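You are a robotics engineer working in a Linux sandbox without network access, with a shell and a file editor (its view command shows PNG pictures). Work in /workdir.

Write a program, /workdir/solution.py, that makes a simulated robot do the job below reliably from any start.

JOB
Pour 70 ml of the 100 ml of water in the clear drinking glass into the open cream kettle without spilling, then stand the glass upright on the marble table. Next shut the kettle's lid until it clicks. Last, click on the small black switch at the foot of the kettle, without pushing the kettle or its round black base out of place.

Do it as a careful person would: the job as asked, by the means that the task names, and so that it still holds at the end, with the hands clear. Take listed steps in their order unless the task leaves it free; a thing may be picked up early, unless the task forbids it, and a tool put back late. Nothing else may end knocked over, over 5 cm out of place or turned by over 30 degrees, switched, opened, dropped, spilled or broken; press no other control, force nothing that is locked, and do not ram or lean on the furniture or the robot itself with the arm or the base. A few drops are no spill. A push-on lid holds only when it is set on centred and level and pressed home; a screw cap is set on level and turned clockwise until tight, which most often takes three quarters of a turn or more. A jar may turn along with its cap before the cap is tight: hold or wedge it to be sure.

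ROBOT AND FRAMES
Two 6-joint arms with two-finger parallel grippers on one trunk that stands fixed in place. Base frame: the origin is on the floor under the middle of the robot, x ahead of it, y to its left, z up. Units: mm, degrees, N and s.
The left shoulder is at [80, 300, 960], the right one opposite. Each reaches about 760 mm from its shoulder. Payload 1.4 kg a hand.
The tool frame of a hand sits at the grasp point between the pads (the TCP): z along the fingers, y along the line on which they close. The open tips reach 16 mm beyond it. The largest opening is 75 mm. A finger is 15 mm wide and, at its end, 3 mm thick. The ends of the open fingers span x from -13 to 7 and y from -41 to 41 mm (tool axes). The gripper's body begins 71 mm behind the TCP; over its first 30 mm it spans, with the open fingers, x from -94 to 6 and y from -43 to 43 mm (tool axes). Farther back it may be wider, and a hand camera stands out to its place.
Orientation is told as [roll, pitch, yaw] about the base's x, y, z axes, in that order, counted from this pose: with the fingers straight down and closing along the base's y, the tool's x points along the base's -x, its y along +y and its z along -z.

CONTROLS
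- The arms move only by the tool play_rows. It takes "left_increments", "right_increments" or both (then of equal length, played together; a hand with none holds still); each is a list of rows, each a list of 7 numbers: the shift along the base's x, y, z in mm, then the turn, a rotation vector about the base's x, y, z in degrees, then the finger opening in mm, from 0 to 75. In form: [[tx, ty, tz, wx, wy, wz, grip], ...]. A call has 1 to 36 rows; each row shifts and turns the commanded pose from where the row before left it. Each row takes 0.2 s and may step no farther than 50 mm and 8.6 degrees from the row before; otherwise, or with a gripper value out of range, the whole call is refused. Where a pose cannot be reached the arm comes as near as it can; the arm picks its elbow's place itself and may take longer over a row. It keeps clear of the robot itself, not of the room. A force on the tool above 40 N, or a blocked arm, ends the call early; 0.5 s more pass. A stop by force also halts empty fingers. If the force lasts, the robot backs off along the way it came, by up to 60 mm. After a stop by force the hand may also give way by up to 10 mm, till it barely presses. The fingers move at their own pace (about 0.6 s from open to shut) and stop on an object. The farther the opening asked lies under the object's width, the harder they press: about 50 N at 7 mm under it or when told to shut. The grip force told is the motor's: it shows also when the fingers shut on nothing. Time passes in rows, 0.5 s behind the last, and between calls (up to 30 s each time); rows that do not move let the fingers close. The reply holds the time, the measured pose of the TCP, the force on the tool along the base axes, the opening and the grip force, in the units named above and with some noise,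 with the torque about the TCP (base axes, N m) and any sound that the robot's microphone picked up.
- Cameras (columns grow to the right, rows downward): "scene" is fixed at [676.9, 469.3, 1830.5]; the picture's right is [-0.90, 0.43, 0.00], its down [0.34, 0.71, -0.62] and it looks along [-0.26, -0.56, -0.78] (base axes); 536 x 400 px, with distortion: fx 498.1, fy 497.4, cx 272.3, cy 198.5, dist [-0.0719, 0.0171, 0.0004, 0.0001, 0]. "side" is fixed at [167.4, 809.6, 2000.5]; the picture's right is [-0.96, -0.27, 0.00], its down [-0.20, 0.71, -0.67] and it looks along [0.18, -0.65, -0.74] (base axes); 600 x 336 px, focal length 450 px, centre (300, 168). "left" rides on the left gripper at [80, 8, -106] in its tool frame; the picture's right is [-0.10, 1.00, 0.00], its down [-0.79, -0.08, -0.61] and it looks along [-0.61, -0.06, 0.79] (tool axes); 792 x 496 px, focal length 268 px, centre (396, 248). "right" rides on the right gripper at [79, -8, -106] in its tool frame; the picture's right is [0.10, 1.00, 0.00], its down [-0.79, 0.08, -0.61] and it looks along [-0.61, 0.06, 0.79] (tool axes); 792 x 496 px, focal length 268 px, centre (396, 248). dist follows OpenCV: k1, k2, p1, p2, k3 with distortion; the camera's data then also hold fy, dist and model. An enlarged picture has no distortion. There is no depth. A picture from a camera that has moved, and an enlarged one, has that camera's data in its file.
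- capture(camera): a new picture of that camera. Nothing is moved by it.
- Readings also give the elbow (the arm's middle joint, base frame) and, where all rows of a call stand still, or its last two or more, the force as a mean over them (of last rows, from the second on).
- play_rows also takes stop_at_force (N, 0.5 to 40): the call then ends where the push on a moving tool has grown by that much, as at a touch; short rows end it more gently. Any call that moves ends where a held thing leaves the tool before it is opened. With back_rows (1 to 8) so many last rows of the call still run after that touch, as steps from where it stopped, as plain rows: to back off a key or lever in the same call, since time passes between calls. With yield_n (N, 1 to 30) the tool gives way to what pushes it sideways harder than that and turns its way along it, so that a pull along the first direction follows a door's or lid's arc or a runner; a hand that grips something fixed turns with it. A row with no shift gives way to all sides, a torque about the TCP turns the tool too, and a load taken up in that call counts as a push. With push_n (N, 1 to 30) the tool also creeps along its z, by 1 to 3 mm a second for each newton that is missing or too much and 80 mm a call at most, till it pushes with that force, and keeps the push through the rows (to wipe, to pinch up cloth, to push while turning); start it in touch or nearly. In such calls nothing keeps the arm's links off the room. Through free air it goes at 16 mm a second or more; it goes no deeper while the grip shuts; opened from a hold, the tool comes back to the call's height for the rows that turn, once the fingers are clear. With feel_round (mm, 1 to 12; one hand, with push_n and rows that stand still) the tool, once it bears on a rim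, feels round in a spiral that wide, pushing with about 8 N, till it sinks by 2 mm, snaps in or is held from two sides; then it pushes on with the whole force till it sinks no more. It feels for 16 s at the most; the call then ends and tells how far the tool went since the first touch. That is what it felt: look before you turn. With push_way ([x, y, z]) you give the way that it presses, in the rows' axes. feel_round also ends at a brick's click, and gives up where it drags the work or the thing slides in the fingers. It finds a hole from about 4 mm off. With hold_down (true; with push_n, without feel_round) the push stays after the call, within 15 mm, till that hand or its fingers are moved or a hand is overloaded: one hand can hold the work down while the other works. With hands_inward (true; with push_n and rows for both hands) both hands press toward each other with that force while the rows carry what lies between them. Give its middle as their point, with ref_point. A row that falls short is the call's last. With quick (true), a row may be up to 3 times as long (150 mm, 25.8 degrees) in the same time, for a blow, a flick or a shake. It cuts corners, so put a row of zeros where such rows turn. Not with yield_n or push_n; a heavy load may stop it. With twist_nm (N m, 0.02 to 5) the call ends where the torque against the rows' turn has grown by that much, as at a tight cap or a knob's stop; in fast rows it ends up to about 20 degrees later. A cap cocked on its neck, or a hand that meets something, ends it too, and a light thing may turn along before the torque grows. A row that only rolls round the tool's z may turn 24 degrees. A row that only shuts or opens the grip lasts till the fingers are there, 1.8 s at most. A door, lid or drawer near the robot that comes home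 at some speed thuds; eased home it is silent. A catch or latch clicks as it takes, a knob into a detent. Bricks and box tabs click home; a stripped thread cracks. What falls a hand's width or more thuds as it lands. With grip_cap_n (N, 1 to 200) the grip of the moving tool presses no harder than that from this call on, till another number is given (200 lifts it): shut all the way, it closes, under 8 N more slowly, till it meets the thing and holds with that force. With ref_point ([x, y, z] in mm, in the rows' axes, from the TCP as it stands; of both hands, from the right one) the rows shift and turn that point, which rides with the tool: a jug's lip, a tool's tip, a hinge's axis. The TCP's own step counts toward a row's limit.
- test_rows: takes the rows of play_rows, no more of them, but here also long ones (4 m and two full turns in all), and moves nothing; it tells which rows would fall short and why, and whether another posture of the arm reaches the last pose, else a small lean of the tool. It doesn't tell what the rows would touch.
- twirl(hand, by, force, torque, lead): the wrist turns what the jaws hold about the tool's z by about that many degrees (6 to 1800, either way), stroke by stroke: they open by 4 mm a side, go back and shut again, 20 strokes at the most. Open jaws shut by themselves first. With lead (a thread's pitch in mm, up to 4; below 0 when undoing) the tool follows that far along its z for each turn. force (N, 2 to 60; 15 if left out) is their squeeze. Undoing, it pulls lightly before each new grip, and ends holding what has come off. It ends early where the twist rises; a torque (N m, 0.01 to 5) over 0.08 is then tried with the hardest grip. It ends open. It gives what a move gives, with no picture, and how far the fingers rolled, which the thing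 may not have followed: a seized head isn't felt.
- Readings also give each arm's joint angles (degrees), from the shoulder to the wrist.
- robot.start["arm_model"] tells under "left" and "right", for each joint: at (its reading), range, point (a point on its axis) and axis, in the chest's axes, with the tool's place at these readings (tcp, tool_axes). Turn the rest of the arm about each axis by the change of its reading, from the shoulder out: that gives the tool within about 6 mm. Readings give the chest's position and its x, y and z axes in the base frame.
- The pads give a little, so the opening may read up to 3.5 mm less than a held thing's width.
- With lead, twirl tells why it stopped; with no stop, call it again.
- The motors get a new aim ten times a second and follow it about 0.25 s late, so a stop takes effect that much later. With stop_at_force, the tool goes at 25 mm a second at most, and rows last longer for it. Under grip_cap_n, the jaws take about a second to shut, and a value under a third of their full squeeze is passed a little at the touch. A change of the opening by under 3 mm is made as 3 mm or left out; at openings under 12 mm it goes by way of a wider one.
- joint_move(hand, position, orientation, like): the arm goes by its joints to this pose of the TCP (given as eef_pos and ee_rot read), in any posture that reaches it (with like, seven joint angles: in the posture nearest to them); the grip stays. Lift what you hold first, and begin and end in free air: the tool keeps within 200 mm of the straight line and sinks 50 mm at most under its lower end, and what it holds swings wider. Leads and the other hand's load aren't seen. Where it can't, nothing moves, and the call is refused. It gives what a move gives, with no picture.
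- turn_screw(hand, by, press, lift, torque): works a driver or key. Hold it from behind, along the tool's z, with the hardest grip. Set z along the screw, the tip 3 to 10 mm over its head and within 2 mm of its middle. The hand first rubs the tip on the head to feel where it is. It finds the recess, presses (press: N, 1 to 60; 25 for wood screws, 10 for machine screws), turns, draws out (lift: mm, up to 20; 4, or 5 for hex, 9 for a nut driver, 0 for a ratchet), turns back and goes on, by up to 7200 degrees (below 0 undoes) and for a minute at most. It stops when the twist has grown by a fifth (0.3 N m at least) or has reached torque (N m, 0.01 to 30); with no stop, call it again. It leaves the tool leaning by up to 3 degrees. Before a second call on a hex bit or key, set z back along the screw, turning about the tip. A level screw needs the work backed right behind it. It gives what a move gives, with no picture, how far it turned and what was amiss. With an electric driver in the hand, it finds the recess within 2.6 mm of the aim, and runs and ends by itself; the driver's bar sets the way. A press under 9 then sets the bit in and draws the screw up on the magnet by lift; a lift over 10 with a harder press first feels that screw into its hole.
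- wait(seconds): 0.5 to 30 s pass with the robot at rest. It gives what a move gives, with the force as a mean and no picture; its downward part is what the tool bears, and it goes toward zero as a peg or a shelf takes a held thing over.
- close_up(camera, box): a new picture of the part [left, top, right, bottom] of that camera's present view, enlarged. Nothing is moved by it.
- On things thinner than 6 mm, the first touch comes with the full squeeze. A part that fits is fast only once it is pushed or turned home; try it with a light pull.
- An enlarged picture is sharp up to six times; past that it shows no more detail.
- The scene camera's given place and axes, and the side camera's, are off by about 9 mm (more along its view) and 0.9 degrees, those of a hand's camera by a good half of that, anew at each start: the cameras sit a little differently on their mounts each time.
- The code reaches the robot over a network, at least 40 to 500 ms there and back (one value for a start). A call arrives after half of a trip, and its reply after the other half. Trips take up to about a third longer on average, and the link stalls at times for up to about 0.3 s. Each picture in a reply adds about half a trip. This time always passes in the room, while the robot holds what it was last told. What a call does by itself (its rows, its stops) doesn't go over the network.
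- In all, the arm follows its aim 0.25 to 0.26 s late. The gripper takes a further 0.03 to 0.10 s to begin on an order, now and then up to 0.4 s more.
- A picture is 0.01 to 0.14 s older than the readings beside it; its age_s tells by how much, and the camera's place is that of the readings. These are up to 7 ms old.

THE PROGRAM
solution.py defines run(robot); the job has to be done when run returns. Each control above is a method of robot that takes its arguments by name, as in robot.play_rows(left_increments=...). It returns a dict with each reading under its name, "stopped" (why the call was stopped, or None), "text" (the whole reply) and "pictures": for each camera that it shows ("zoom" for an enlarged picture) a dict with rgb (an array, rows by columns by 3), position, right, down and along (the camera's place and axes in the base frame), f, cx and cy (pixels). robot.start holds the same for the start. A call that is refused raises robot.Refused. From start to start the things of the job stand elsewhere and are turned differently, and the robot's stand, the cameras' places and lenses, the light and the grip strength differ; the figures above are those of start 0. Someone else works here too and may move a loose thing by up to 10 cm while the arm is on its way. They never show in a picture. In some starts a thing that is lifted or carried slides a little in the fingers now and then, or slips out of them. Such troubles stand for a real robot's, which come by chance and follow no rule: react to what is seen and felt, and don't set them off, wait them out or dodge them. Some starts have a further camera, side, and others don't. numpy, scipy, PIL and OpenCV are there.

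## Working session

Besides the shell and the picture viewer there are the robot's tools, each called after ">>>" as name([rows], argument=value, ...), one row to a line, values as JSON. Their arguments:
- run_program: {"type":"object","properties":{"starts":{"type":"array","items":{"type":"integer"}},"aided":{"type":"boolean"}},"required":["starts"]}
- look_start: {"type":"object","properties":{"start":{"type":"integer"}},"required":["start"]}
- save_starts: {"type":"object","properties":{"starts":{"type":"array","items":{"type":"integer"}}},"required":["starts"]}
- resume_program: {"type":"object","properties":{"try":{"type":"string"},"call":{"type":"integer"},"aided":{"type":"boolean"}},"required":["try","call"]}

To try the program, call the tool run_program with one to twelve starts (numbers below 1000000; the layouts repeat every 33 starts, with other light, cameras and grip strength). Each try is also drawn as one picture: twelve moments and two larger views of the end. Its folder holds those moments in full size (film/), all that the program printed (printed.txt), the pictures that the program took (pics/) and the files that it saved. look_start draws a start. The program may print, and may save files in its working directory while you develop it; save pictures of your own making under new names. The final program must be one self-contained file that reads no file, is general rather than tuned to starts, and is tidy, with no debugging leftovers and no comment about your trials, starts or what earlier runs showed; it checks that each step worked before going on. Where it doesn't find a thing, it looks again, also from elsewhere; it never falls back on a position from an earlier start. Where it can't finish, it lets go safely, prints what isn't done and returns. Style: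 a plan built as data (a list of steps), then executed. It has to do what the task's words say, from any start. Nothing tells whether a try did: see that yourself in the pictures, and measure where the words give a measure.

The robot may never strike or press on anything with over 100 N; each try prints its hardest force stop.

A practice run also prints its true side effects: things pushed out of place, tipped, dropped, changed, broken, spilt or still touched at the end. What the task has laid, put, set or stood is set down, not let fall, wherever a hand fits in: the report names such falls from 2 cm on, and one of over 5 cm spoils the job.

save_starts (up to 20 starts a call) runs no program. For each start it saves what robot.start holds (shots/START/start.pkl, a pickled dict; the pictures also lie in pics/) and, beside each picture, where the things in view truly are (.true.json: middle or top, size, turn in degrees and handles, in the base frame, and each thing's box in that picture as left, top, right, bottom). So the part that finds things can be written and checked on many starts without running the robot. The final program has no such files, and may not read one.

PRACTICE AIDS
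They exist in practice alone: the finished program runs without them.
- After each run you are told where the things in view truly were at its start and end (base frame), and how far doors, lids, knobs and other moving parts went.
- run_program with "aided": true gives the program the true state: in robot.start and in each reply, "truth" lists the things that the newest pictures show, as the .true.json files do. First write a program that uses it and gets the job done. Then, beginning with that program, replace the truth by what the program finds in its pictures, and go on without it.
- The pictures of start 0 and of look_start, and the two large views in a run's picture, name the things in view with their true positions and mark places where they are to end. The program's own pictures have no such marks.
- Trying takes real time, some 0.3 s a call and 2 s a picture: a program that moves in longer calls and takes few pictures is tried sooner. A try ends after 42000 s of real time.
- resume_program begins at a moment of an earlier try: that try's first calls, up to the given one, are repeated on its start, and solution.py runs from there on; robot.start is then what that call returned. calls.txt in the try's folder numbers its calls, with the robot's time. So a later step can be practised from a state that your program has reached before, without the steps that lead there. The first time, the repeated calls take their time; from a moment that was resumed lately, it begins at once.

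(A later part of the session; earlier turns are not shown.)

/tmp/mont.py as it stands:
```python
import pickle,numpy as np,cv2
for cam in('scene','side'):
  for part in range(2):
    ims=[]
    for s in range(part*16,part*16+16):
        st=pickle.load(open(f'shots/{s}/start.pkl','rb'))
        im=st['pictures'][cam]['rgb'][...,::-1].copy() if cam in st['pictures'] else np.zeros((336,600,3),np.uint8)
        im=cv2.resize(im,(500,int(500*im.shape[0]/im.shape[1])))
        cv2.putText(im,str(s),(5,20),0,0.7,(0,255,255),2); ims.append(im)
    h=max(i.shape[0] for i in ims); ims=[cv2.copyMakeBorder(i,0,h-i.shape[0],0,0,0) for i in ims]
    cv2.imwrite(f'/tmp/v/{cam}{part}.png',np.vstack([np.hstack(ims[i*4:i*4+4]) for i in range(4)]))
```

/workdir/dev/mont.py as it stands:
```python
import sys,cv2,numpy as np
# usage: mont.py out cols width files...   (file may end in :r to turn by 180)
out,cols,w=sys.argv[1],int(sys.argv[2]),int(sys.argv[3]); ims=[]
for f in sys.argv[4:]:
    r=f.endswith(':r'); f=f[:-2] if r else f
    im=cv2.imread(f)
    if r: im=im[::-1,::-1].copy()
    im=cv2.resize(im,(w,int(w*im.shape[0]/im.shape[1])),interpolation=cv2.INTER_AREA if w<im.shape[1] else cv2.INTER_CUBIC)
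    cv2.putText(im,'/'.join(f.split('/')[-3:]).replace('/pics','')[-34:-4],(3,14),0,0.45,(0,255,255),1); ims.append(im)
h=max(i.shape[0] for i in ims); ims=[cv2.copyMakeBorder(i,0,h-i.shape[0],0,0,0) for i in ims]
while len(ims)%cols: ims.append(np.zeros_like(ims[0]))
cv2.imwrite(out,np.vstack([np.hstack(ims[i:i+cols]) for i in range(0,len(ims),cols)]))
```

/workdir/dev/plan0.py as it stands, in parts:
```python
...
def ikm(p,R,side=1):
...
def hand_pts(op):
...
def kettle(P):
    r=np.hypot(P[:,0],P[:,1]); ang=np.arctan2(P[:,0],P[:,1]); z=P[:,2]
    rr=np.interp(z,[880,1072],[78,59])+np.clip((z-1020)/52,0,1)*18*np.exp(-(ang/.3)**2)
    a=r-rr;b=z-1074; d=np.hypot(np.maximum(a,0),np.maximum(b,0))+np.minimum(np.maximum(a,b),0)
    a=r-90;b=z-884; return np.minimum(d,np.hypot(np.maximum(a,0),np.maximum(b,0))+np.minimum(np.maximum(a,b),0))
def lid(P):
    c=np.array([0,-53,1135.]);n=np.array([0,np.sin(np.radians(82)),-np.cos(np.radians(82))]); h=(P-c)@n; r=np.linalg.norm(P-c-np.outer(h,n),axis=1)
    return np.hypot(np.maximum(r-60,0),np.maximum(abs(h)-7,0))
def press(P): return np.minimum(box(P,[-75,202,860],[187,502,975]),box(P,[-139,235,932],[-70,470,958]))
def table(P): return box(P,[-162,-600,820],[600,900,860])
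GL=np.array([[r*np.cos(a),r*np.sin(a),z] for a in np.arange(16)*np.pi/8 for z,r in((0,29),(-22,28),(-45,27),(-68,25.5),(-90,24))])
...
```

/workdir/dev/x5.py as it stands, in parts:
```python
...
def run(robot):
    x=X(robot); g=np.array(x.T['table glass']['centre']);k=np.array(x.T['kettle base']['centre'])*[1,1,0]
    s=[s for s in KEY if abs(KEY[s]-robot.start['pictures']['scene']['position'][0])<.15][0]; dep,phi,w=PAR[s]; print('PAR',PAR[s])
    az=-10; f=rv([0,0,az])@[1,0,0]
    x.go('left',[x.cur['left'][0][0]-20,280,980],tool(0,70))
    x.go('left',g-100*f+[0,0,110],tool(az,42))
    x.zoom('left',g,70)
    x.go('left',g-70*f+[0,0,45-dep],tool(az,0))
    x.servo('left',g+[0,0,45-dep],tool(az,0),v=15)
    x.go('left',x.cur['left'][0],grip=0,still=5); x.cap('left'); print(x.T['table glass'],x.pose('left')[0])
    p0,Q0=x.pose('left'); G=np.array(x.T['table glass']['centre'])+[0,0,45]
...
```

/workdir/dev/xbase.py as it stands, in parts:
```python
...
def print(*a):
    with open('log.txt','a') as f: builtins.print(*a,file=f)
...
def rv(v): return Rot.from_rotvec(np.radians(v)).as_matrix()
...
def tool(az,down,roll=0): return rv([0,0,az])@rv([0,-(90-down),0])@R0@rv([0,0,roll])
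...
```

View /tmp/v/a.png

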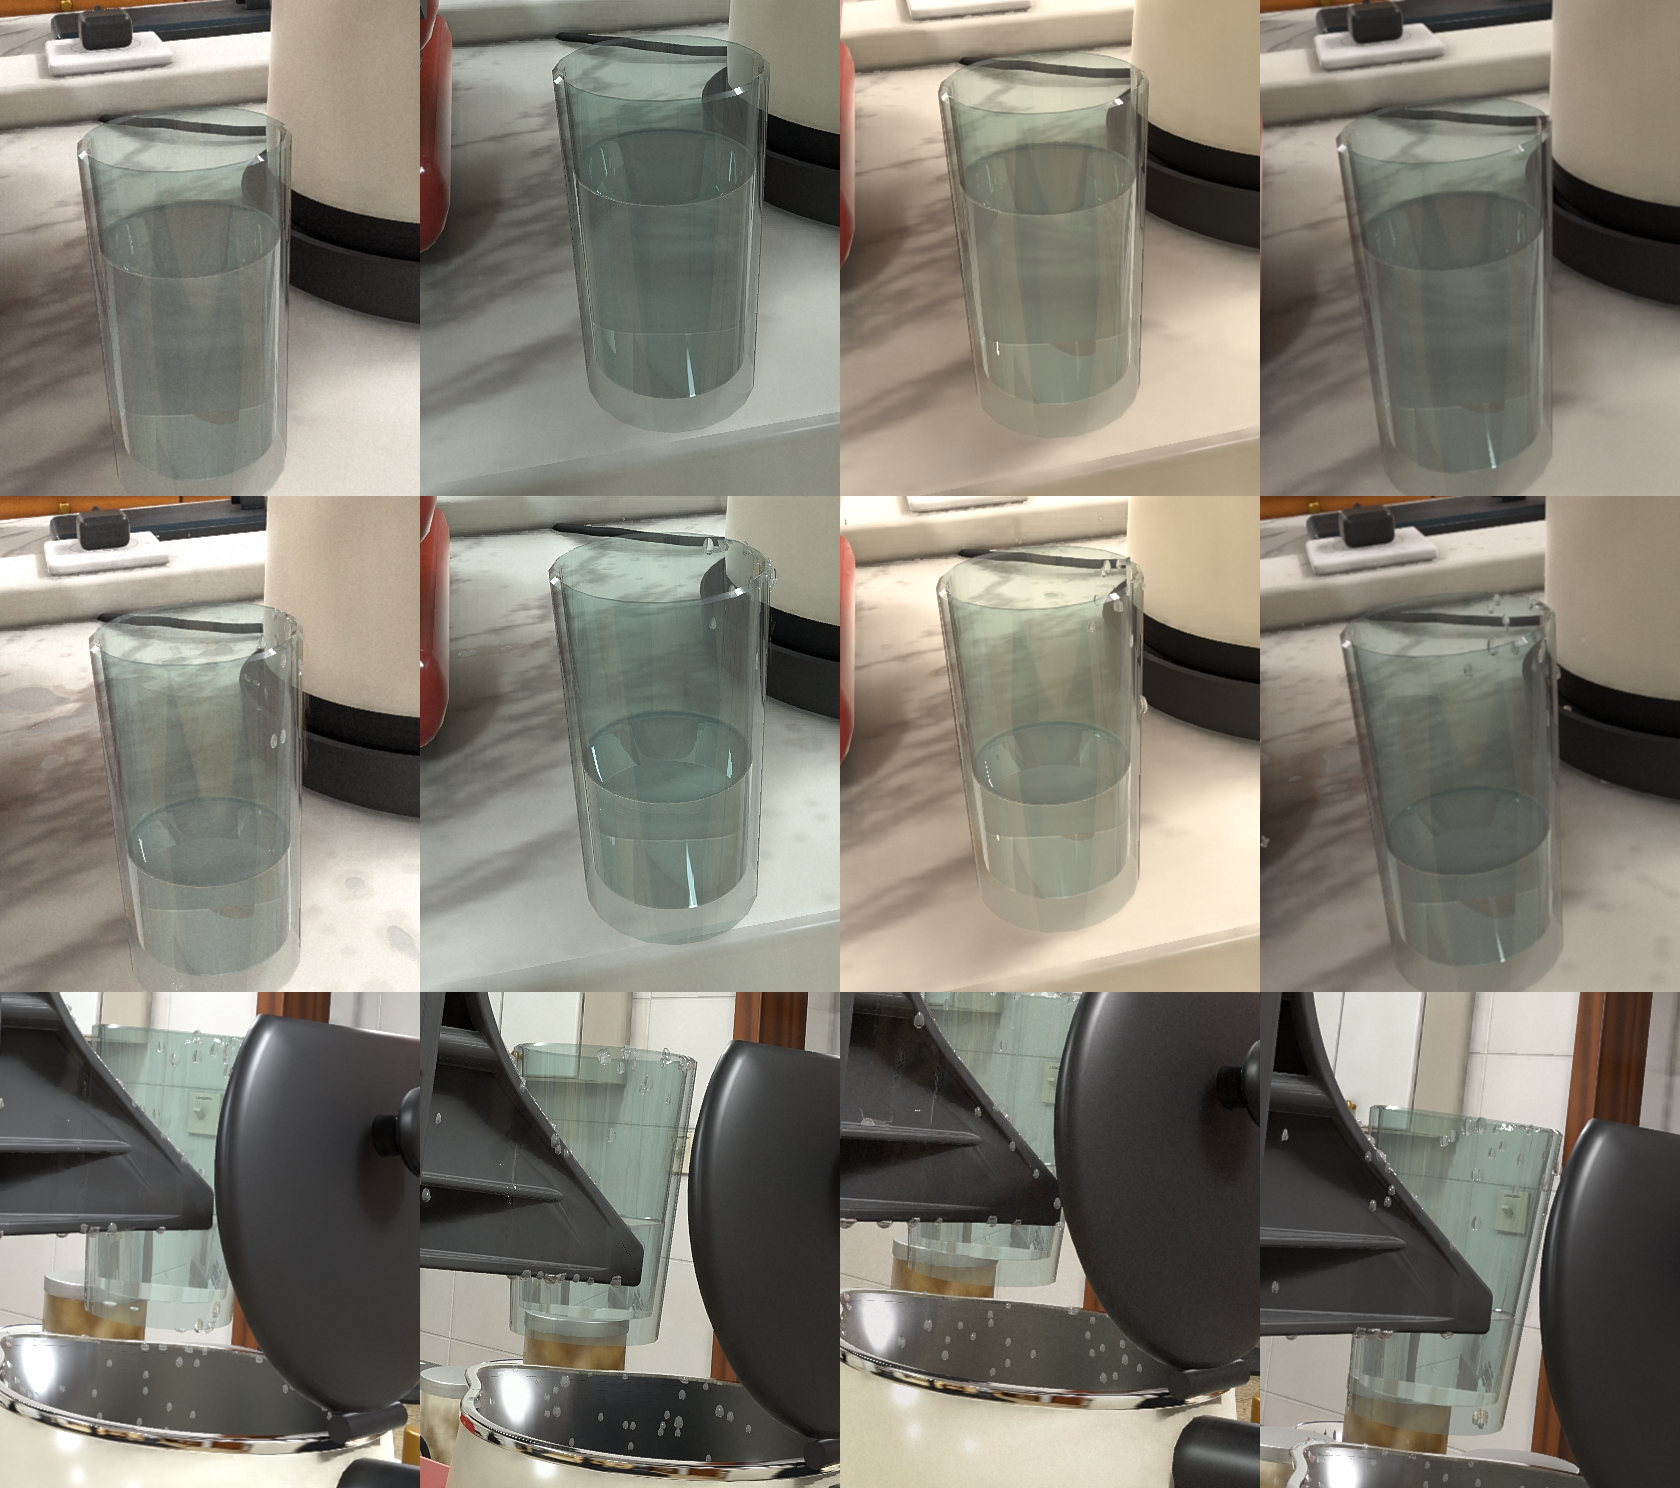

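```bash
cd /workdir/runs; Z=($(ls 008_start12/pics/0[0-9][0-9]_left.png)); Y=($(ls 008_start26/pics/0[0-9][0-9]_left.png)); python3 ../dev/mont.py /tmp/v/a.png 2 792 ${Z[1]}:r ${Z[2]}:r ${Z[3]}:r ${Y[2]}:r
```

```text
(no output)
```

View /tmp/v/a.png

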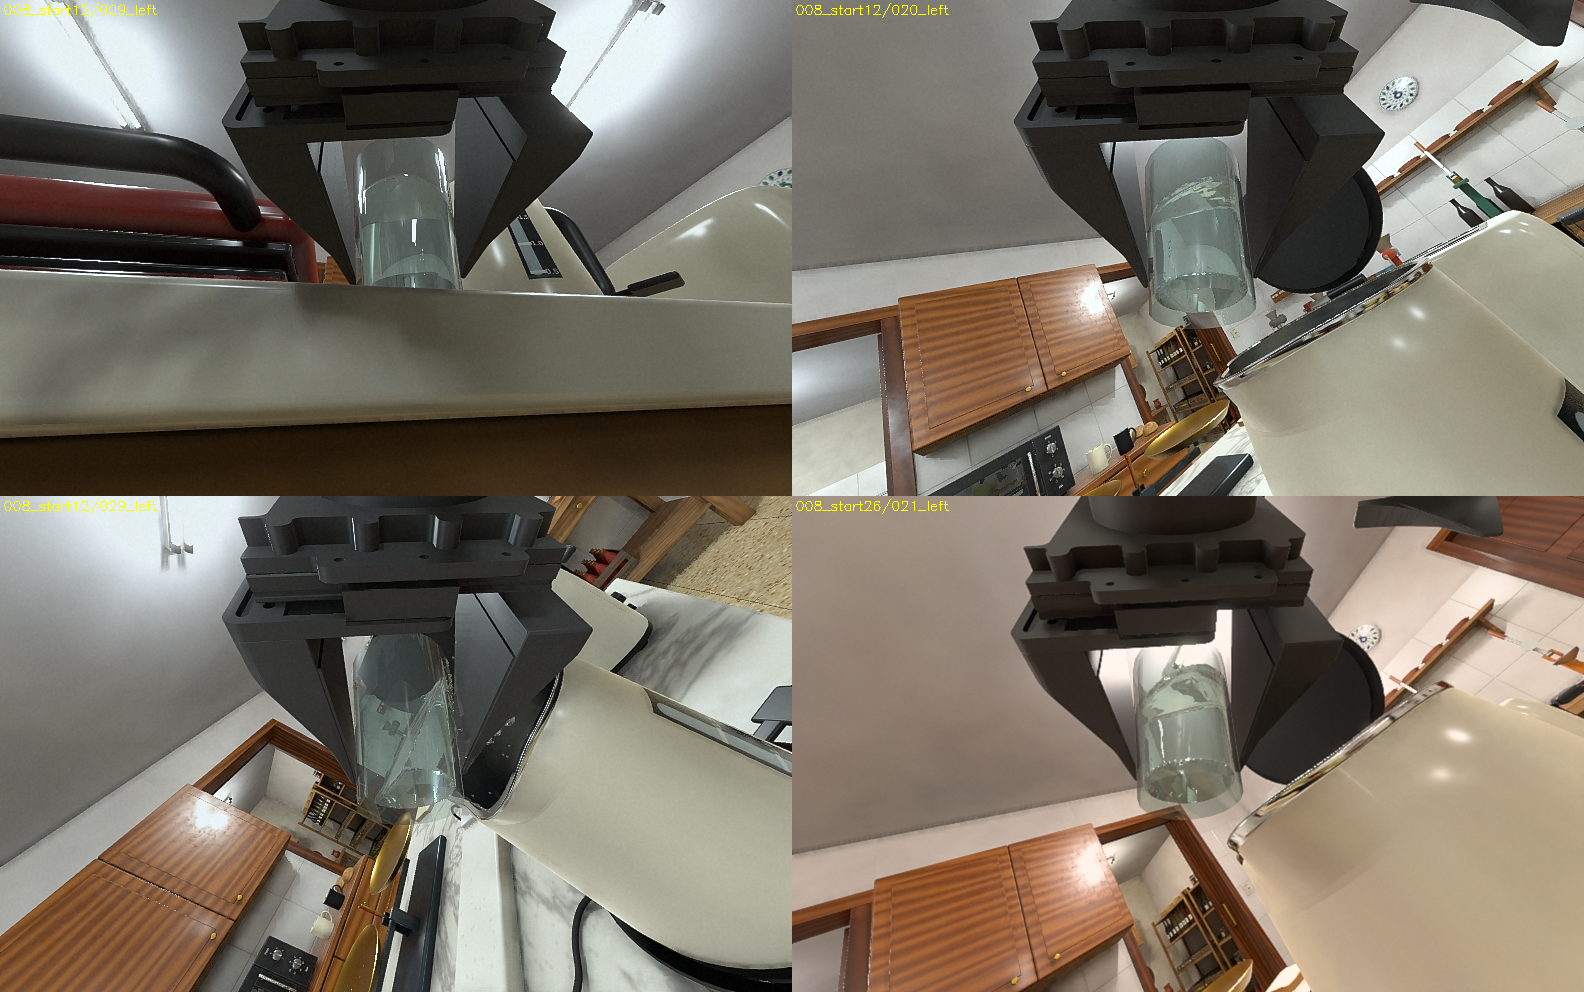

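```bash
cd /workdir/dev; cat > lay.py <<'E'
import json,glob,numpy as np
LAY=[]
for s in range(33):
    d={}
    for f in glob.glob(f'/workdir/shots/{s}/pics/*.true.json'):
        for t in json.load(open(f))['things']: d.setdefault(t['name'],t)
    LAY.append((np.array(d['kettle base']['centre'])*[1,1,0],np.array(d['table glass']['centre'])*[1,1,0]))
E
cat > plan1.py <<'E'
from plan0 import *
from lay import LAY
def grasp(K,G,al,az,h,op,short=0):
    R=tool(az,al); f=rv([0,0,az])@[1,0,0]; p=G-K+[0,0,860+h]-short*f
    H=hand_pts(op)@R.T+p; A=np.vstack([H-R[:,2]*d for d in(0,20,40,60)])
    m=ikm(p+K,R); return np.array([kettle(A).min(),press(A).min(),table(A).min(),m[0],88-abs(m[2])])
for s,(K,G) in enumerate(LAY):
    lv=max(((grasp(K,G,0,az,28,75).min(),az) for az in range(-45,61,5)))
    st=max(((grasp(K,G,al,az,h,70).min(),al,az,h) for az in range(-45,61,5) for al in(30,40,50,60) for h in(55,70)))
    print(s,(G-K)[:2],'level %.0f az %d'%lv,grasp(K,G,0,lv[1],28,75)[:3],'steep %.0f al %d az %d h %d'%st,grasp(K,G,st[1],st[2],st[3],70)[:4])
def pour2(K,al,dep,phi,az,off):
    Rt=tool(0,al); pd=np.array([np.cos(np.radians(phi)),np.sin(np.radians(phi)),0]); lip=27*pd; H=hand_pts(52)@Rt.T+[0,0,-dep]
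    Z=rv([0,0,az]); ax=np.cross([0,0,1],pd); out=[]
    for th in(0,30,45,60,72):
        M=Z@rv(ax*th)
        for up in range(15,140,2):
            Lp=np.array([off[0],off[1],1072+up]); A=Lp+(np.r_[H,GL]-lip)@M.T
            if kettle(A).min()>12: break
        p=Lp+M@(np.array([0,0,-dep])-lip); R=M@Rt; n=np.cross([0,0,1],R[:,2]); 
        m=ikm(p+K+[0,0,22],rv(-3*n)@R); out.append([up,m[0],lid(A).min()])
    return np.array(out).T
for K in([680,-82],[680,-32],[680,18],[630,-82]):
  for al,phi in((0,-80),(0,-70),(0,-60),(-5,-70)):
    r=max(((pour2(np.r_[K,0],al,62,phi,az,(-10,8)),az) for az in range(-70,-9,10)),key=lambda t:t[0][1,1:].min())
    print(K,al,phi,r[1],*r[0])
E
python3 plan1.py
```

```text
0 [-66. 147.] level 11 az 5 [27.3 10.6 10.9] steep 19 al 40 az 50 h 70 [20.9 18.7 55.2 39.1]
1 [-121.  149.] level 22 az 5 [59.1 34.5 22.3] steep 42 al 30 az 20 h 70 [70.3 42.6 57.2 90.9]
2 [ -3. 152.] level -18 az 40 [-17.7   8.  -18. ] steep 8 al 30 az 30 h 70 [ 7.7  7.7 39.  43.6]
3 [-55. 153.] level 0 az 0 [28.7  2.5  0. ] steep 10 al 30 az 50 h 70 [15.3 10.2 39.  11.7]
4 [-52. 141.] level -3 az 0 [16.4 11.5 -3. ] steep 19 al 30 az 35 h 70 [ 20.9  19.1  39.8 125.8]
5 [-113.  139.] level 22 az 0 [47.5 30.8 22.2] steep 40 al 40 az 25 h 55 [52.5 43.  40.2 42.4]
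6 [-57. 144.] level 2 az 0 [21.   9.9  2. ] steep 17 al 30 az 40 h 70 [20.9 16.9 39.3 39. ]
7 [-116.  137.] level 22 az 0 [48.3 34.3 22.3] steep 48 al 50 az 40 h 70 [59.6 50.6 53.8 48.1]
8 [-127.  193.] level 21 az 30 [94.8 20.6 22. ] steep 15 al 30 az 60 h 55 [81.  15.3 38.2 17.3]
9 [-58. 145.] level 3 az 0 [22.3  9.6  3. ] steep 17 al 30 az 45 h 70 [17.2 16.9 39.  61.5]
10 [-81. 148.] level 14 az 30 [30.6 15.5 13.7] steep 26 al 30 az 50 h 55 [29.3 26.9 26.2 30.1]
11 [-85. 146.] level 17 az 25 [34.3 16.8 16.5] steep 29 al 40 az 45 h 70 [38.2 28.6 55.2 32.6]
12 [-127.  141.] level 22 az 0 [59.  40.6 22.4] steep 50 al 40 az 25 h 70 [ 68.1  49.7  55.2 141.5]
13 [-76. 146.] level 13 az 10 [30.9 13.2 16.3] steep 19 al 30 az 40 h 70 [36.5 18.5 45.8 24.7]
14 [-111.  147.] level 22 az 5 [51.  26.2 22.2] steep 43 al 40 az 35 h 70 [64.2 44.2 55.2 80.4]
15 [-63. 150.] level 7 az 10 [29.6  8.5  7.1] steep 14 al 30 az 50 h 70 [19.2 14.2 39.  15. ]
16 [-123.  168.] level 22 az 5 [74.9 24.7 22.3] steep 29 al 30 az 50 h 55 [74.5 30.6 42.2 39.2]
17 [-77. 146.] level 13 az 10 [31.4 13.2 16.7] steep 19 al 30 az 40 h 70 [37.3 19.1 45.9 26.6]
18 [-57. 141.] level 2 az 0 [18.2 12.5  2. ] steep 19 al 30 az 35 h 70 [24.7 19.1 41.2 28.4]
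19 [-126.  186.] level 21 az 30 [88.9 23.5 22. ] steep 21 al 30 az 60 h 55 [76.3 20.7 37.6 45.6]
20 [-127.  199.] level 20 az 35 [94.6 20.7 22. ] steep 11 al 30 az 60 h 55 [84.2 11.3 38.2 21.4]
21 [-73. 147.] level 12 az 10 [30.6 11.7 15.4] steep 23 al 40 az 50 h 70 [25.7 22.7 55.2 43.8]
22 [-67. 154.] level 5 az 10 [34.8  4.5 11.1] steep 17 al 40 az 55 h 70 [20.4 16.6 55.2 60.2]
23 [-35. 138.] level -18 az 45 [-13.9  23.3 -18. ] steep 22 al 30 az 20 h 70 [ 22.   21.5  40.2 111.1]
24 [-63. 135.] level 8 az 0 [15.1 20.5  8. ] steep 25 al 30 az 30 h 70 [28.9 24.7 45.7 76.5]
25 [-84. 142.] level 18 az 5 [31.1 18.2 21.8] steep 27 al 30 az 40 h 55 [38.8 26.8 33.4 31.1]
26 [-120.  145.] level 22 az 0 [56.7 32.5 22.3] steep 45 al 40 az 25 h 70 [66.7 45.7 55.2 79.6]
27 [-125.  211.] level 17 az 35 [101.3  16.7  22. ] steep 8 al 30 az 60 h 70 [90.6  7.7 50.1 57.9]
28 [-34. 157.] level -18 az 50 [ -9.2   5.9 -18. ] steep 5 al 30 az 45 h 70 [10.2  4.9 39.  20. ]
29 [-67. 153.] level 6 az 10 [33.9  5.5 11.1] steep 9 al 40 az 40 h 55 [33.4  8.6 40.2 12.8]
30 [-40. 153.] level -15 az 0 [ 24.8  -0.5 -15. ] steep 9 al 30 az 45 h 70 [11.2  8.9 39.  21.6]
31 [-110.  143.] level 22 az 5 [47.3 27.6 22.2] steep 38 al 40 az 25 h 55 [53.7 38.5 40.2 42.7]
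32 [-47. 143.] level -8 az 0 [16.8  9.5 -8. ] steep 17 al 30 az 35 h 70 [18.8 17.1 39.1 56.6]
[680, -82] 0 -80 -30 [105.  91.  77.  53.  41.] [22.6 13.1 10.7 13.1 12.3] [44.2 46.3 47.6 50.3 50. ]
[680, -82] 0 -70 -40 [105.  91.  77.  53.  41.] [ 19.2  -0.3  -7.8  -9.1 -12.4] [44.1 45.9 47.7 50.1 49.9]
[680, -82] 0 -60 -40 [105.  91.  77.  55.  41.] [ 23.4  -7.6 -23.2 -33.8 -43. ] [45.3 47.4 49.6 52.9 50.9]
[680, -82] -5 -70 -30 [105.  91.  77.  53.  41.] [36.9 20.1 10.6  5.1 -2.7] [45.4 47.8 49.8 53.  54. ]
[680, -32] 0 -80 -20 [105.  91.  77.  53.  41.] [46.6 36.9 33.7 35.2 33.2] [45.2 47.4 47.7 44.5 45.1]
[680, -32] 0 -70 -30 [105.  91.  77.  53.  41.] [47.1 26.4 17.4 14.3  8.9] [45.4 47.8 49.8 50.8 48.4]
[680, -32] 0 -60 -40 [105.  91.  77.  55.  41.] [ 41.6   9.6  -5.2 -14.3 -21.9] [45.3 47.4 49.6 52.9 50.9]
[680, -32] -5 -70 -30 [105.  91.  77.  53.  41.] [57.7 39.6 30.2 25.6 18.8] [45.4 47.8 49.8 53.  54. ]
[680, 18] 0 -80 -20 [105.  91.  77.  53.  41.] [65.6 55.3 52.5 54.8 53.6] [45.2 47.4 47.7 44.5 45.1]
[680, 18] 0 -70 -30 [105.  91.  77.  53.  41.] [63.8 42.3 34.  32.1 28. ] [45.4 47.8 49.8 50.8 48.4]
[680, 18] 0 -60 -40 [105.  91.  77.  55.  41.] [56.  23.1  9.   1.6 -4.3] [45.3 47.4 49.6 52.9 50.9]
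[680, 18] -5 -70 -20 [105.  91.  77.  53.  41.] [80.6 62.1 51.6 45.4 36.7] [45.6 48.  50.3 47.8 45.1]
[630, -82] 0 -80 -30 [105.  91.  77.  53.  41.] [61.3 51.1 48.3 50.7 49.6] [44.2 46.3 47.6 50.3 50. ]
[630, -82] 0 -70 -40 [105.  91.  77.  53.  41.] [59.2 38.  29.7 28.  24. ] [44.1 45.9 47.7 50.1 49.9]
[630, -82] 0 -60 -50 [105.  91.  77.  55.  41.] [51.2 18.6  4.6 -2.6 -8.2] [44.1 46.2 47.7 49.9 49.9]
[630, -82] -5 -70 -30 [105.  91.  77.  53.  41.] [76.2 57.9 47.5 41.4 32.9] [45.4 47.8 49.8 53.  54. ]
```

```bash
cd /workdir/dev
cat > p1_geom.py <<'E'
"""Pour a measured amount from a glass into a kettle, shut the lid and switch the kettle on.

The things are found by fitting the outlines of simple solids to the pictures. The fixed
camera gives their rough places. Before each touch a hand's own camera measures them again,
because the arm's readings are some millimetres and degrees off. Units: mm, degrees, N, ml.
"""
from dataclasses import dataclass

import cv2
import numpy as np
from scipy.spatial import ConvexHull
from scipy.spatial.transform import Rotation

# ---------------------------------------------------------------- geometry

UP = np.array([0.0, 0.0, 1.0])
FINGERS_DOWN = np.diag([-1.0, 1.0, -1.0])


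def turn(vector):
    """The rotation matrix of a rotation vector."""
    return Rotation.from_rotvec(np.radians(vector)).as_matrix()


def turn_vector(matrix):
    return np.degrees(Rotation.from_matrix(matrix).as_rotvec())


def unit(vector):
    return vector / np.linalg.norm(vector, axis=-1, keepdims=True)


def heading(azimuth):
    """The level direction that lies so many degrees to the left of x."""
    return np.array([np.cos(np.radians(azimuth)), np.sin(np.radians(azimuth)), 0.0])


def azimuth_of(vector):
    return np.degrees(np.arctan2(vector[1], vector[0]))


def angle_between(a, b):
    return np.degrees(np.arccos(np.clip(unit(a) @ unit(b), -1, 1)))


def pointing(azimuth, dip):
    """Tool axes for fingers that point along azimuth, dip degrees down, and close level."""
    return turn([0, 0, azimuth]) @ turn([0, dip - 90, 0]) @ FINGERS_DOWN


class Pose:
    """A place and a set of axes. Called on points, it maps them out of its frame."""

    def __init__(self, place=(0, 0, 0), axes=np.eye(3)):
        self.place = np.array(place, float)
        self.axes = np.array(axes, float)

    def __call__(self, points):
        return np.asarray(points, float) @ self.axes.T + self.place

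    def __matmul__(self, inner):
        return Pose(self(inner.place), self.axes @ inner.axes)

    def inverse(self):
        return Pose(-self.axes.T @ self.place, self.axes.T)

    def shifted(self, shift):
        return Pose(self.place + shift, self.axes)

    def turned(self, vector, about):
        spin = turn(vector)
        return Pose(about + spin @ (self.place - about), spin @ self.axes)

    def toward(self, other, share):
        spin = turn(share * turn_vector(other.axes @ self.axes.T))
        return Pose(self.place + share * (other.place - self.place), spin @ self.axes)


def grid(first, second, reach, step):
    """Shifts on a square grid along two directions."""
    marks = np.arange(-reach, reach + step / 2, step)
    return np.array([a * np.asarray(first) + b * np.asarray(second) for a in marks for b in marks])


E
cat > p2_shapes.py <<'E'
# ---------------------------------------------------------------- the shapes of things

class Solid:
    """A convex piece of a thing. Its look tells what to expect at its outline."""

    def __init__(self, look, *corners):
        hull = ConvexHull(np.vstack(corners))
        self.look = look
        self.corners = hull.points[hull.vertices]
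        self.faces = np.unique(hull.equations.round(4), axis=0)

    def at(self, pose):
        return Solid(self.look, pose(self.corners))

    def gap(self, points):
        """How far the points lie outside at the least; negative inside."""
        return (points @ self.faces[:, :3].T + self.faces[:, 3]).max(axis=1)

    def first_hit(self, origin, rays):
        """Where along each ray the solid begins; infinite for a miss."""
        slope = rays @ self.faces[:, :3].T
        where = -(self.faces[:, :3] @ origin + self.faces[:, 3]) / np.where(slope == 0, 1e-12, slope)
        enter = np.where(slope < 0, where, 0).max(axis=1)
        leave = np.where(slope >= 0, where, np.inf).min(axis=1)
        return np.where(enter < leave, enter, np.inf)


def ring(z, radius, first=0, last=360, count=49):
    return np.array([radius * heading(a) + z * UP for a in np.linspace(first, last, count)])


def block(xs, ys, zs):
    return np.array([[x, y, z] for x in xs for y in ys for z in zs], float)


def rounded(xs, ys, zs, radius, edge):
    """A block with upright edges rounded by radius, and upper and lower edges by edge."""
    points = []
    for x, y, first in ((xs[1] - radius, ys[1] - radius, 0), (xs[0] + radius, ys[1] - radius, 90),
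                        (xs[0] + radius, ys[0] + radius, 180), (xs[1] - radius, ys[0] + radius, 270)):
        for lean in np.radians([0, 30, 60, 90]):
            for z in (zs[0] + edge * (1 - np.sin(lean)), zs[1] - edge * (1 - np.sin(lean))):
                points.append(ring(z, radius - edge * (1 - np.cos(lean)), first, first + 90, 5) + [x, y, 0])
    return np.vstack(points)


E
cat > p3_vision.py <<'E'
# ---------------------------------------------------------------- outlines in pictures

# What changes on crossing an outline outward: the weights of log red, green and blue,
# then the weight of a change of any kind.
CONTRASTS = {
    "dark": [1.2, 1.2, 1.2, 0],
    "red": [-5, 3, 2, 0],
    "cream": [0, 0, 0, 4],
    "glass": [14, -12, 0, 1.5],
}


class View:
    """A picture with its camera. Pixel (0, 0) is the middle of the first pixel."""

    def __init__(self, picture):
        self.place = np.array(picture["position"], float)
        self.axes = unit(np.array([picture["right"], picture["down"], picture["along"]], float))
        self.focal = np.array([picture["f"], picture.get("fy", picture["f"])])
        self.centre = np.array([picture["cx"], picture["cy"]]) - 0.5
        self.warp = np.array(picture.get("dist", [0, 0]), float)[:2]
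        self.light = np.log(picture["rgb"].astype(np.float32) + 16)
        self.size = np.array(self.light.shape[1::-1])
        self.open = np.ones(self.light.shape[:2], np.float32)
        self.slopes = {}

    def depth(self, points):
        return (points - self.place) @ self.axes[2]

    def project(self, points):
        local = (np.asarray(points, float) - self.place) @ self.axes.T
        flat = local[..., :2] / np.maximum(local[..., 2:], 1.0)
        spread = np.minimum((flat ** 2).sum(-1, keepdims=True), 1.5)
        return self.centre + self.focal * flat * (1 + self.warp[0] * spread + self.warp[1] * spread ** 2)

    def shows(self, pixels, border=2):
        return ((pixels > border) & (pixels < self.size - 1 - border)).all(-1)

    def cover(self, solids, pose):
        """Disregard what these solids hide."""
        for solid in solids:
            pixels = np.clip(self.project(pose(solid.corners)), -2e4, 2e4).astype(np.int32)
            cv2.fillConvexPoly(self.open, cv2.convexHull(pixels), 0)
        self.slopes = {}

    def change(self, pixels, normals, blur):
        """The step in log colour across each pixel along its normal."""
        if blur not in self.slopes:
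            soft = cv2.GaussianBlur(self.light, (0, 0), blur)
            scale = 2.5 * np.hypot(blur, 0.7) * self.open[..., None]
            self.slopes[blur] = [np.gradient(soft, axis=axis) * scale for axis in (1, 0)]
        places = pixels.astype(np.float32)
        across, down = (cv2.remap(slope, places, None, cv2.INTER_LINEAR) for slope in self.slopes[blur])
        return across * normals[..., :1] + down * normals[..., 1:]


@dataclass
class Outline:
    """Points on expected edges, their outward normals in the picture and their contrasts."""
    points: np.ndarray
    normals: np.ndarray
    contrasts: np.ndarray

    def __len__(self):
        return len(self.points)

    def __getitem__(self, chosen):
        return Outline(self.points[chosen], self.normals[chosen], self.contrasts[chosen])

    @staticmethod
    def joined(parts):
        parts = [Outline(np.zeros((0, 3)), np.zeros((0, 2)), np.zeros((0, 4))), *parts]
        return Outline(*(np.vstack([getattr(part, name) for part in parts])
                         for name in ("points", "normals", "contrasts")))

    def response(self, view, pixels, blur):
        """How well the picture shows each edge at the given pixels (trials by points by 2)."""
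        change = view.change(pixels, self.normals, blur)
        tone = change.mean(-1, keepdims=True)
        any_kind = np.sqrt(tone[..., 0] ** 2 + 4 * ((change - tone) ** 2).sum(-1))
        return (change * self.contrasts[:, :3]).sum(-1) + any_kind * self.contrasts[:, 3]


def trace(view, line, contrast, spacing):
    """The outline along a line of points that runs clockwise round the inside in the picture."""
    pixels = view.project(line)
    runs = np.diff(pixels, axis=0)
    length = np.r_[0, np.cumsum(np.linalg.norm(runs, axis=1) + 1e-9)]
    marks = np.arange(spacing / 2, length[-1], max(spacing, length[-1] / 2000))
    piece = np.searchsorted(length, marks) - 1
    share = (marks - length[piece]) / (length[piece + 1] - length[piece])
    depth = view.depth(line)
    share = share * depth[piece] / (share * depth[piece] + (1 - share) * depth[piece + 1])
    points = line[piece] + share[:, None] * (line[piece + 1] - line[piece])
    normals = unit(runs[piece][:, ::-1] * [1, -1])
    found = Outline(points, normals, np.tile(contrast, (len(points), 1)).astype(float))
    pixels = view.project(points)
    inside = view.shows(pixels)
    column, row = pixels[inside].round().astype(int).T
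    return found[inside][view.open[row, column] > 0]


def silhouette(view, corners, contrast, spacing):
    corners = corners[view.depth(corners) > 15]
    if len(corners) < 3:
        return Outline.joined([])
    order = cv2.convexHull(view.project(corners).astype(np.float32), returnPoints=False).ravel()
    return trace(view, corners[np.r_[order, order[0]]], contrast, spacing)


def solids_outline(solids, spacing=4):
    """The function that tells which edges these solids show in a view at a pose."""
    looks = np.array([solid.look for solid in solids] + ["nothing"])

    def outline(view, pose):
        eye = pose.inverse()(view.place)
        parts = []
        for index, solid in enumerate(solids):
            if solid.look not in CONTRASTS:
                continue
            part = silhouette(view, pose(solid.corners), CONTRASTS[solid.look], spacing)
            aside = part.normals @ view.axes[:2] * (view.depth(part.points) / view.focal[0])[:, None]
            rays = np.vstack([part.points - 0.5 * aside, part.points + aside]) - view.place
            hits = [other.first_hit(eye, rays @ pose.axes) for other in solids]
            inner, outer = np.argmin(hits + [np.full(len(rays), 1e9)], axis=0).reshape(2, -1)
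            if solid.look == "cream":
                part.contrasts[looks[outer] == "dark"] = -np.array(CONTRASTS["dark"])
            parts.append(part[(inner == index) & (looks[outer] != solid.look) & (looks[outer] != "vague")])
        return Outline.joined(parts)

    return outline


@dataclass
class Match:
    pose: Pose
    score: float
    count: int


def grade(view, outline, pose, blur=1.0):
    """The share of the outline that the picture bears out at this pose."""
    edges = outline(view, pose)
    if len(edges) < 8:
        return Match(pose, 0.0, len(edges))
    pixels = view.project(edges.points) + blur * np.array([-1, 0, 1])[:, None, None] * edges.normals
    response = edges.response(view, pixels, blur).max(axis=0)
    return Match(pose, float(np.clip(response, 0, 1).mean()), len(edges))


def sweep(view, outline, poses, shifts, blur, keep):
    """Try each pose at each shift. Returns the best few that lie apart."""
    trials = []
    for pose in poses:
        edges = outline(view, pose)
        if len(edges) >= 8:
            pixels = view.project(edges.points + shifts[:, None])
            scores = np.tanh(edges.response(view, pixels, blur)).sum(axis=1) / (len(edges) + 20)
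            trials += [(scores[i], pose.shifted(shifts[i])) for i in np.argsort(-scores)[:12]]
    best = []
    for _, pose in sorted(trials, key=lambda trial: -trial[0]):
        if len(best) < keep and all(np.linalg.norm(pose.place - other.place) > 15 for other in best):
            best.append(pose)
    return best


def refine(view, outline, pose, prior, about, spread, reaches=(10, 10, 6, 6, 4, 4, 2.5, 2.5, 2.5)):
    """Pull the outline onto the picture's edges, searching within fewer and fewer pixels.

    The pose may leave the prior by spread: three shifts, then three turns about a point.
    """
    stiffness = np.diag(1 / np.r_[spread[:3], np.radians(spread[3:])] ** 2)
    for reach in reaches:
        edges = outline(view, pose)
        if len(edges) < 8:
            break
        blur = max(0.8, reach / 5)
        offsets = np.linspace(-reach, reach, 21)[:, None]
        pixels = view.project(edges.points)
        response = np.maximum(edges.response(view, pixels + offsets[..., None] * edges.normals, blur), 0)
        peak = response.max(axis=0)
        odds = (response / (peak + 1e-6)) ** 3 * np.exp(-1.5 * (offsets / reach) ** 2) + 1e-6
        odds /= odds.sum(axis=0)
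        miss = (odds * offsets).sum(axis=0)
        trust = np.tanh(peak) ** 2 / ((odds * (offsets - miss) ** 2).sum(axis=0) + blur ** 2)
        pull = np.stack([((view.project(edges.points + 0.1 * way) - pixels) * edges.normals).sum(1) / 0.1
                         for way in np.eye(3)], axis=1)
        moved = pose @ prior.inverse()
        pivot = moved(about)
        slopes = np.hstack([pull, np.cross(edges.points - pivot, pull)])
        strayed = np.r_[pivot - about, np.radians(turn_vector(moved.axes))]
        step = np.zeros(6)
        for _ in range(3):
            weighted = slopes.T * (0.5 * trust / (1 + ((miss - slopes @ step) / (0.4 * reach)) ** 2))
            step = np.linalg.solve(weighted @ slopes + stiffness, weighted @ miss - stiffness @ strayed)
        pose = pose.turned(np.degrees(step[3:]), pivot).shifted(step[:3])
    return grade(view, outline, pose)


E
cat > dv.py <<'E'
import json,glob,pickle,os
for _f in sorted(glob.glob('/workdir/dev/p[1-9]_*.py')): exec(compile(open(_f).read(),_f,'exec'))
np.set_printoptions(precision=1,suppress=True,linewidth=170)
def pic(f):
    f=f[:-4] if f.endswith('.png') else f
    c=json.load(open(f+'.json')); c['rgb']=cv2.imread(f+'.png')[...,::-1].copy(); return c
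def start(s): return pickle.load(open(f'/workdir/shots/{s}/start.pkl','rb'))
def paint(p,view,outs,s=1,rot=False,crop=None):
    im=cv2.resize(p['rgb'][...,::-1],None,fx=s,fy=s,interpolation=cv2.INTER_CUBIC)
    for o,col in outs:
        for u in view.project(o.points if hasattr(o,'points') else o): cv2.circle(im,tuple(np.int32(((u+.5)*s-.5)*16)),14,col,-1,cv2.LINE_AA,4)
    if crop is not None:
        c=(np.array(crop)*s).astype(int); im=im[max(c[1],0):c[3],max(c[0],0):c[2]]
    return im[::-1,::-1].copy() if rot else im
def sheet(ims,cols,f='/tmp/v/a.png',w=None):
    if w: ims=[cv2.resize(i,(w,int(w*i.shape[0]/i.shape[1])),interpolation=cv2.INTER_AREA) for i in ims]
    h=max(i.shape[0] for i in ims);W=max(i.shape[1] for i in ims); ims=[cv2.copyMakeBorder(i,0,h-i.shape[0],0,W-i.shape[1],0) for i in ims]
    while len(ims)%cols: ims.append(np.zeros_like(ims[0]))
    cv2.imwrite(f,np.vstack([np.hstack(ims[i:i+cols]) for i in range(0,len(ims),cols)]))
E
cat > cal_k.py <<'E'
from dv import *
D=dict(Rb=89.5,Hb=23,zf=31,Rf=77,zt=208,Rt=59.5,wa=166,ww=11,w0=48,w1=165,Ro=55,Rl=59,lc=62,cut=50)
def kettle(D):
    D=type('o',(),D); r=lambda z:np.interp(z,[D.zf,D.zt],[D.Rf,D.Rt])
    lid=Solid('dark',np.minimum(np.vstack([ring(0,D.Rl),ring(4,D.Rl),ring(9,40),ring(-5,52)]),[99,D.cut,99])+[0,D.lc,0]).at(Pose([0,-62,215],turn([82,0,0])))
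    return [Solid('dark',ring(0,D.Rb),ring(D.Hb,D.Rb)),Solid('dark',ring(16,78),ring(D.zf,D.Rf)),
      Solid('cream',*[ring(z,r(z)) for z in np.linspace(D.zf,D.zt,2)]),
      Solid('dark',*[ring(z,r(z)+.6,D.wa-np.degrees(D.ww/r(z)),D.wa+np.degrees(D.ww/r(z)),5) for z in(D.w0,D.w1)]),
      Solid('dark',ring(212,D.Ro),ring(212.2,D.Ro)),lid,
      Solid('vague',ring(170,r(170),80,100,3),ring(213,60,60,120,3),[[-8,78,215],[8,78,215]]),
      Solid('dark',rounded([-11,11],[-141,-120],[75,190],9,9)),
      Solid('dark',block([103,131],[-12.5,12.5],[36,43])).at(Pose(axes=turn([0,0,210])))]
SET=[('003_start0/pics/002_zoom',(580,-32),0),('003_start0/pics/006_zoom',(580,-32),0),('006_start30/pics/009_zoom',(630,-32),0),('006_start30/pics/004_zoom',(630,-32),0),('006_start30/pics/018_left',(630,-32),1),('006_start30/pics/014_left',(630,-32),1),('006_start30/pics/022_right',(630,-32),1),('005_start0/pics/015_zoom',(580,-32),1),('005_start0/pics/021_left',(580,-32),1)]
if __name__=='__main__':
  out=solids_outline(kettle(D)); ims=[]
  for f,k,hand in SET:
    p=pic('../runs/'+f); v=View(p); pr=Pose([*k,860]); c=pr([0,0,100]); ray=unit(c-v.place); a=unit(np.cross(ray,UP)); b=np.cross(ray,a)
    ms=[refine(v,out,q,pr,v.place,[8,8,8,3,3,4]) for q in sweep(v,out,[pr],grid(a,b,45,3),3,2)]
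    m=max(ms,key=lambda m:m.score); print(f,m.score,m.count,m.pose.place-pr.place,turn_vector(m.pose.axes))
    u=v.project(m.pose(block([-90,90],[-110,90],[0,330]))); lo=np.maximum(u.min(0),0); hi=np.minimum(u.max(0),v.size); s=600/max(hi-lo)
    ims.append(paint(p,v,[(out(v,m.pose),(0,255,0))],s,hand,[*lo,*hi]))
  sheet(ims,3)
E
time python3 cal_k.py
```

```text
003_start0/pics/002_zoom 0.8790475104188258 473 [11.6 10.5 11.5] [-0.4  0.1  0.7]
003_start0/pics/006_zoom 0.8261769076637601 472 [-3.1  6.  17.4] [-0.6 -0.3  1. ]
006_start30/pics/009_zoom 0.8911636583646166 441 [ 0.   2.5 14.2] [-0.8 -0.5  1. ]
006_start30/pics/004_zoom 0.8205586620670066 394 [-24.1   1.8  -4.1] [-0.3  1.1 -0.6]
006_start30/pics/018_left 0.8528021243489929 353 [ 0.9 -8.  15. ] [-2.4  0.6  2.8]
006_start30/pics/014_left 0.7827136549215078 325 [-1.  -6.1 17.2] [-2.8 -0.1  2.4]
006_start30/pics/022_right 0.8356137659406928 316 [10.8 15.7  4.8] [ 1.7 -1.1  1.2]
005_start0/pics/015_zoom 0.6385157709576021 691 [  3.7 -11.2  23.6] [-2.4 -3.4  2.4]
005_start0/pics/021_left 0.7220114127706951 454 [ 1.5 -7.3 15.5] [-1.2 -1.9  1.8]
real	0m3.935s
user	0m3.098s
sys	0m0.486s
```

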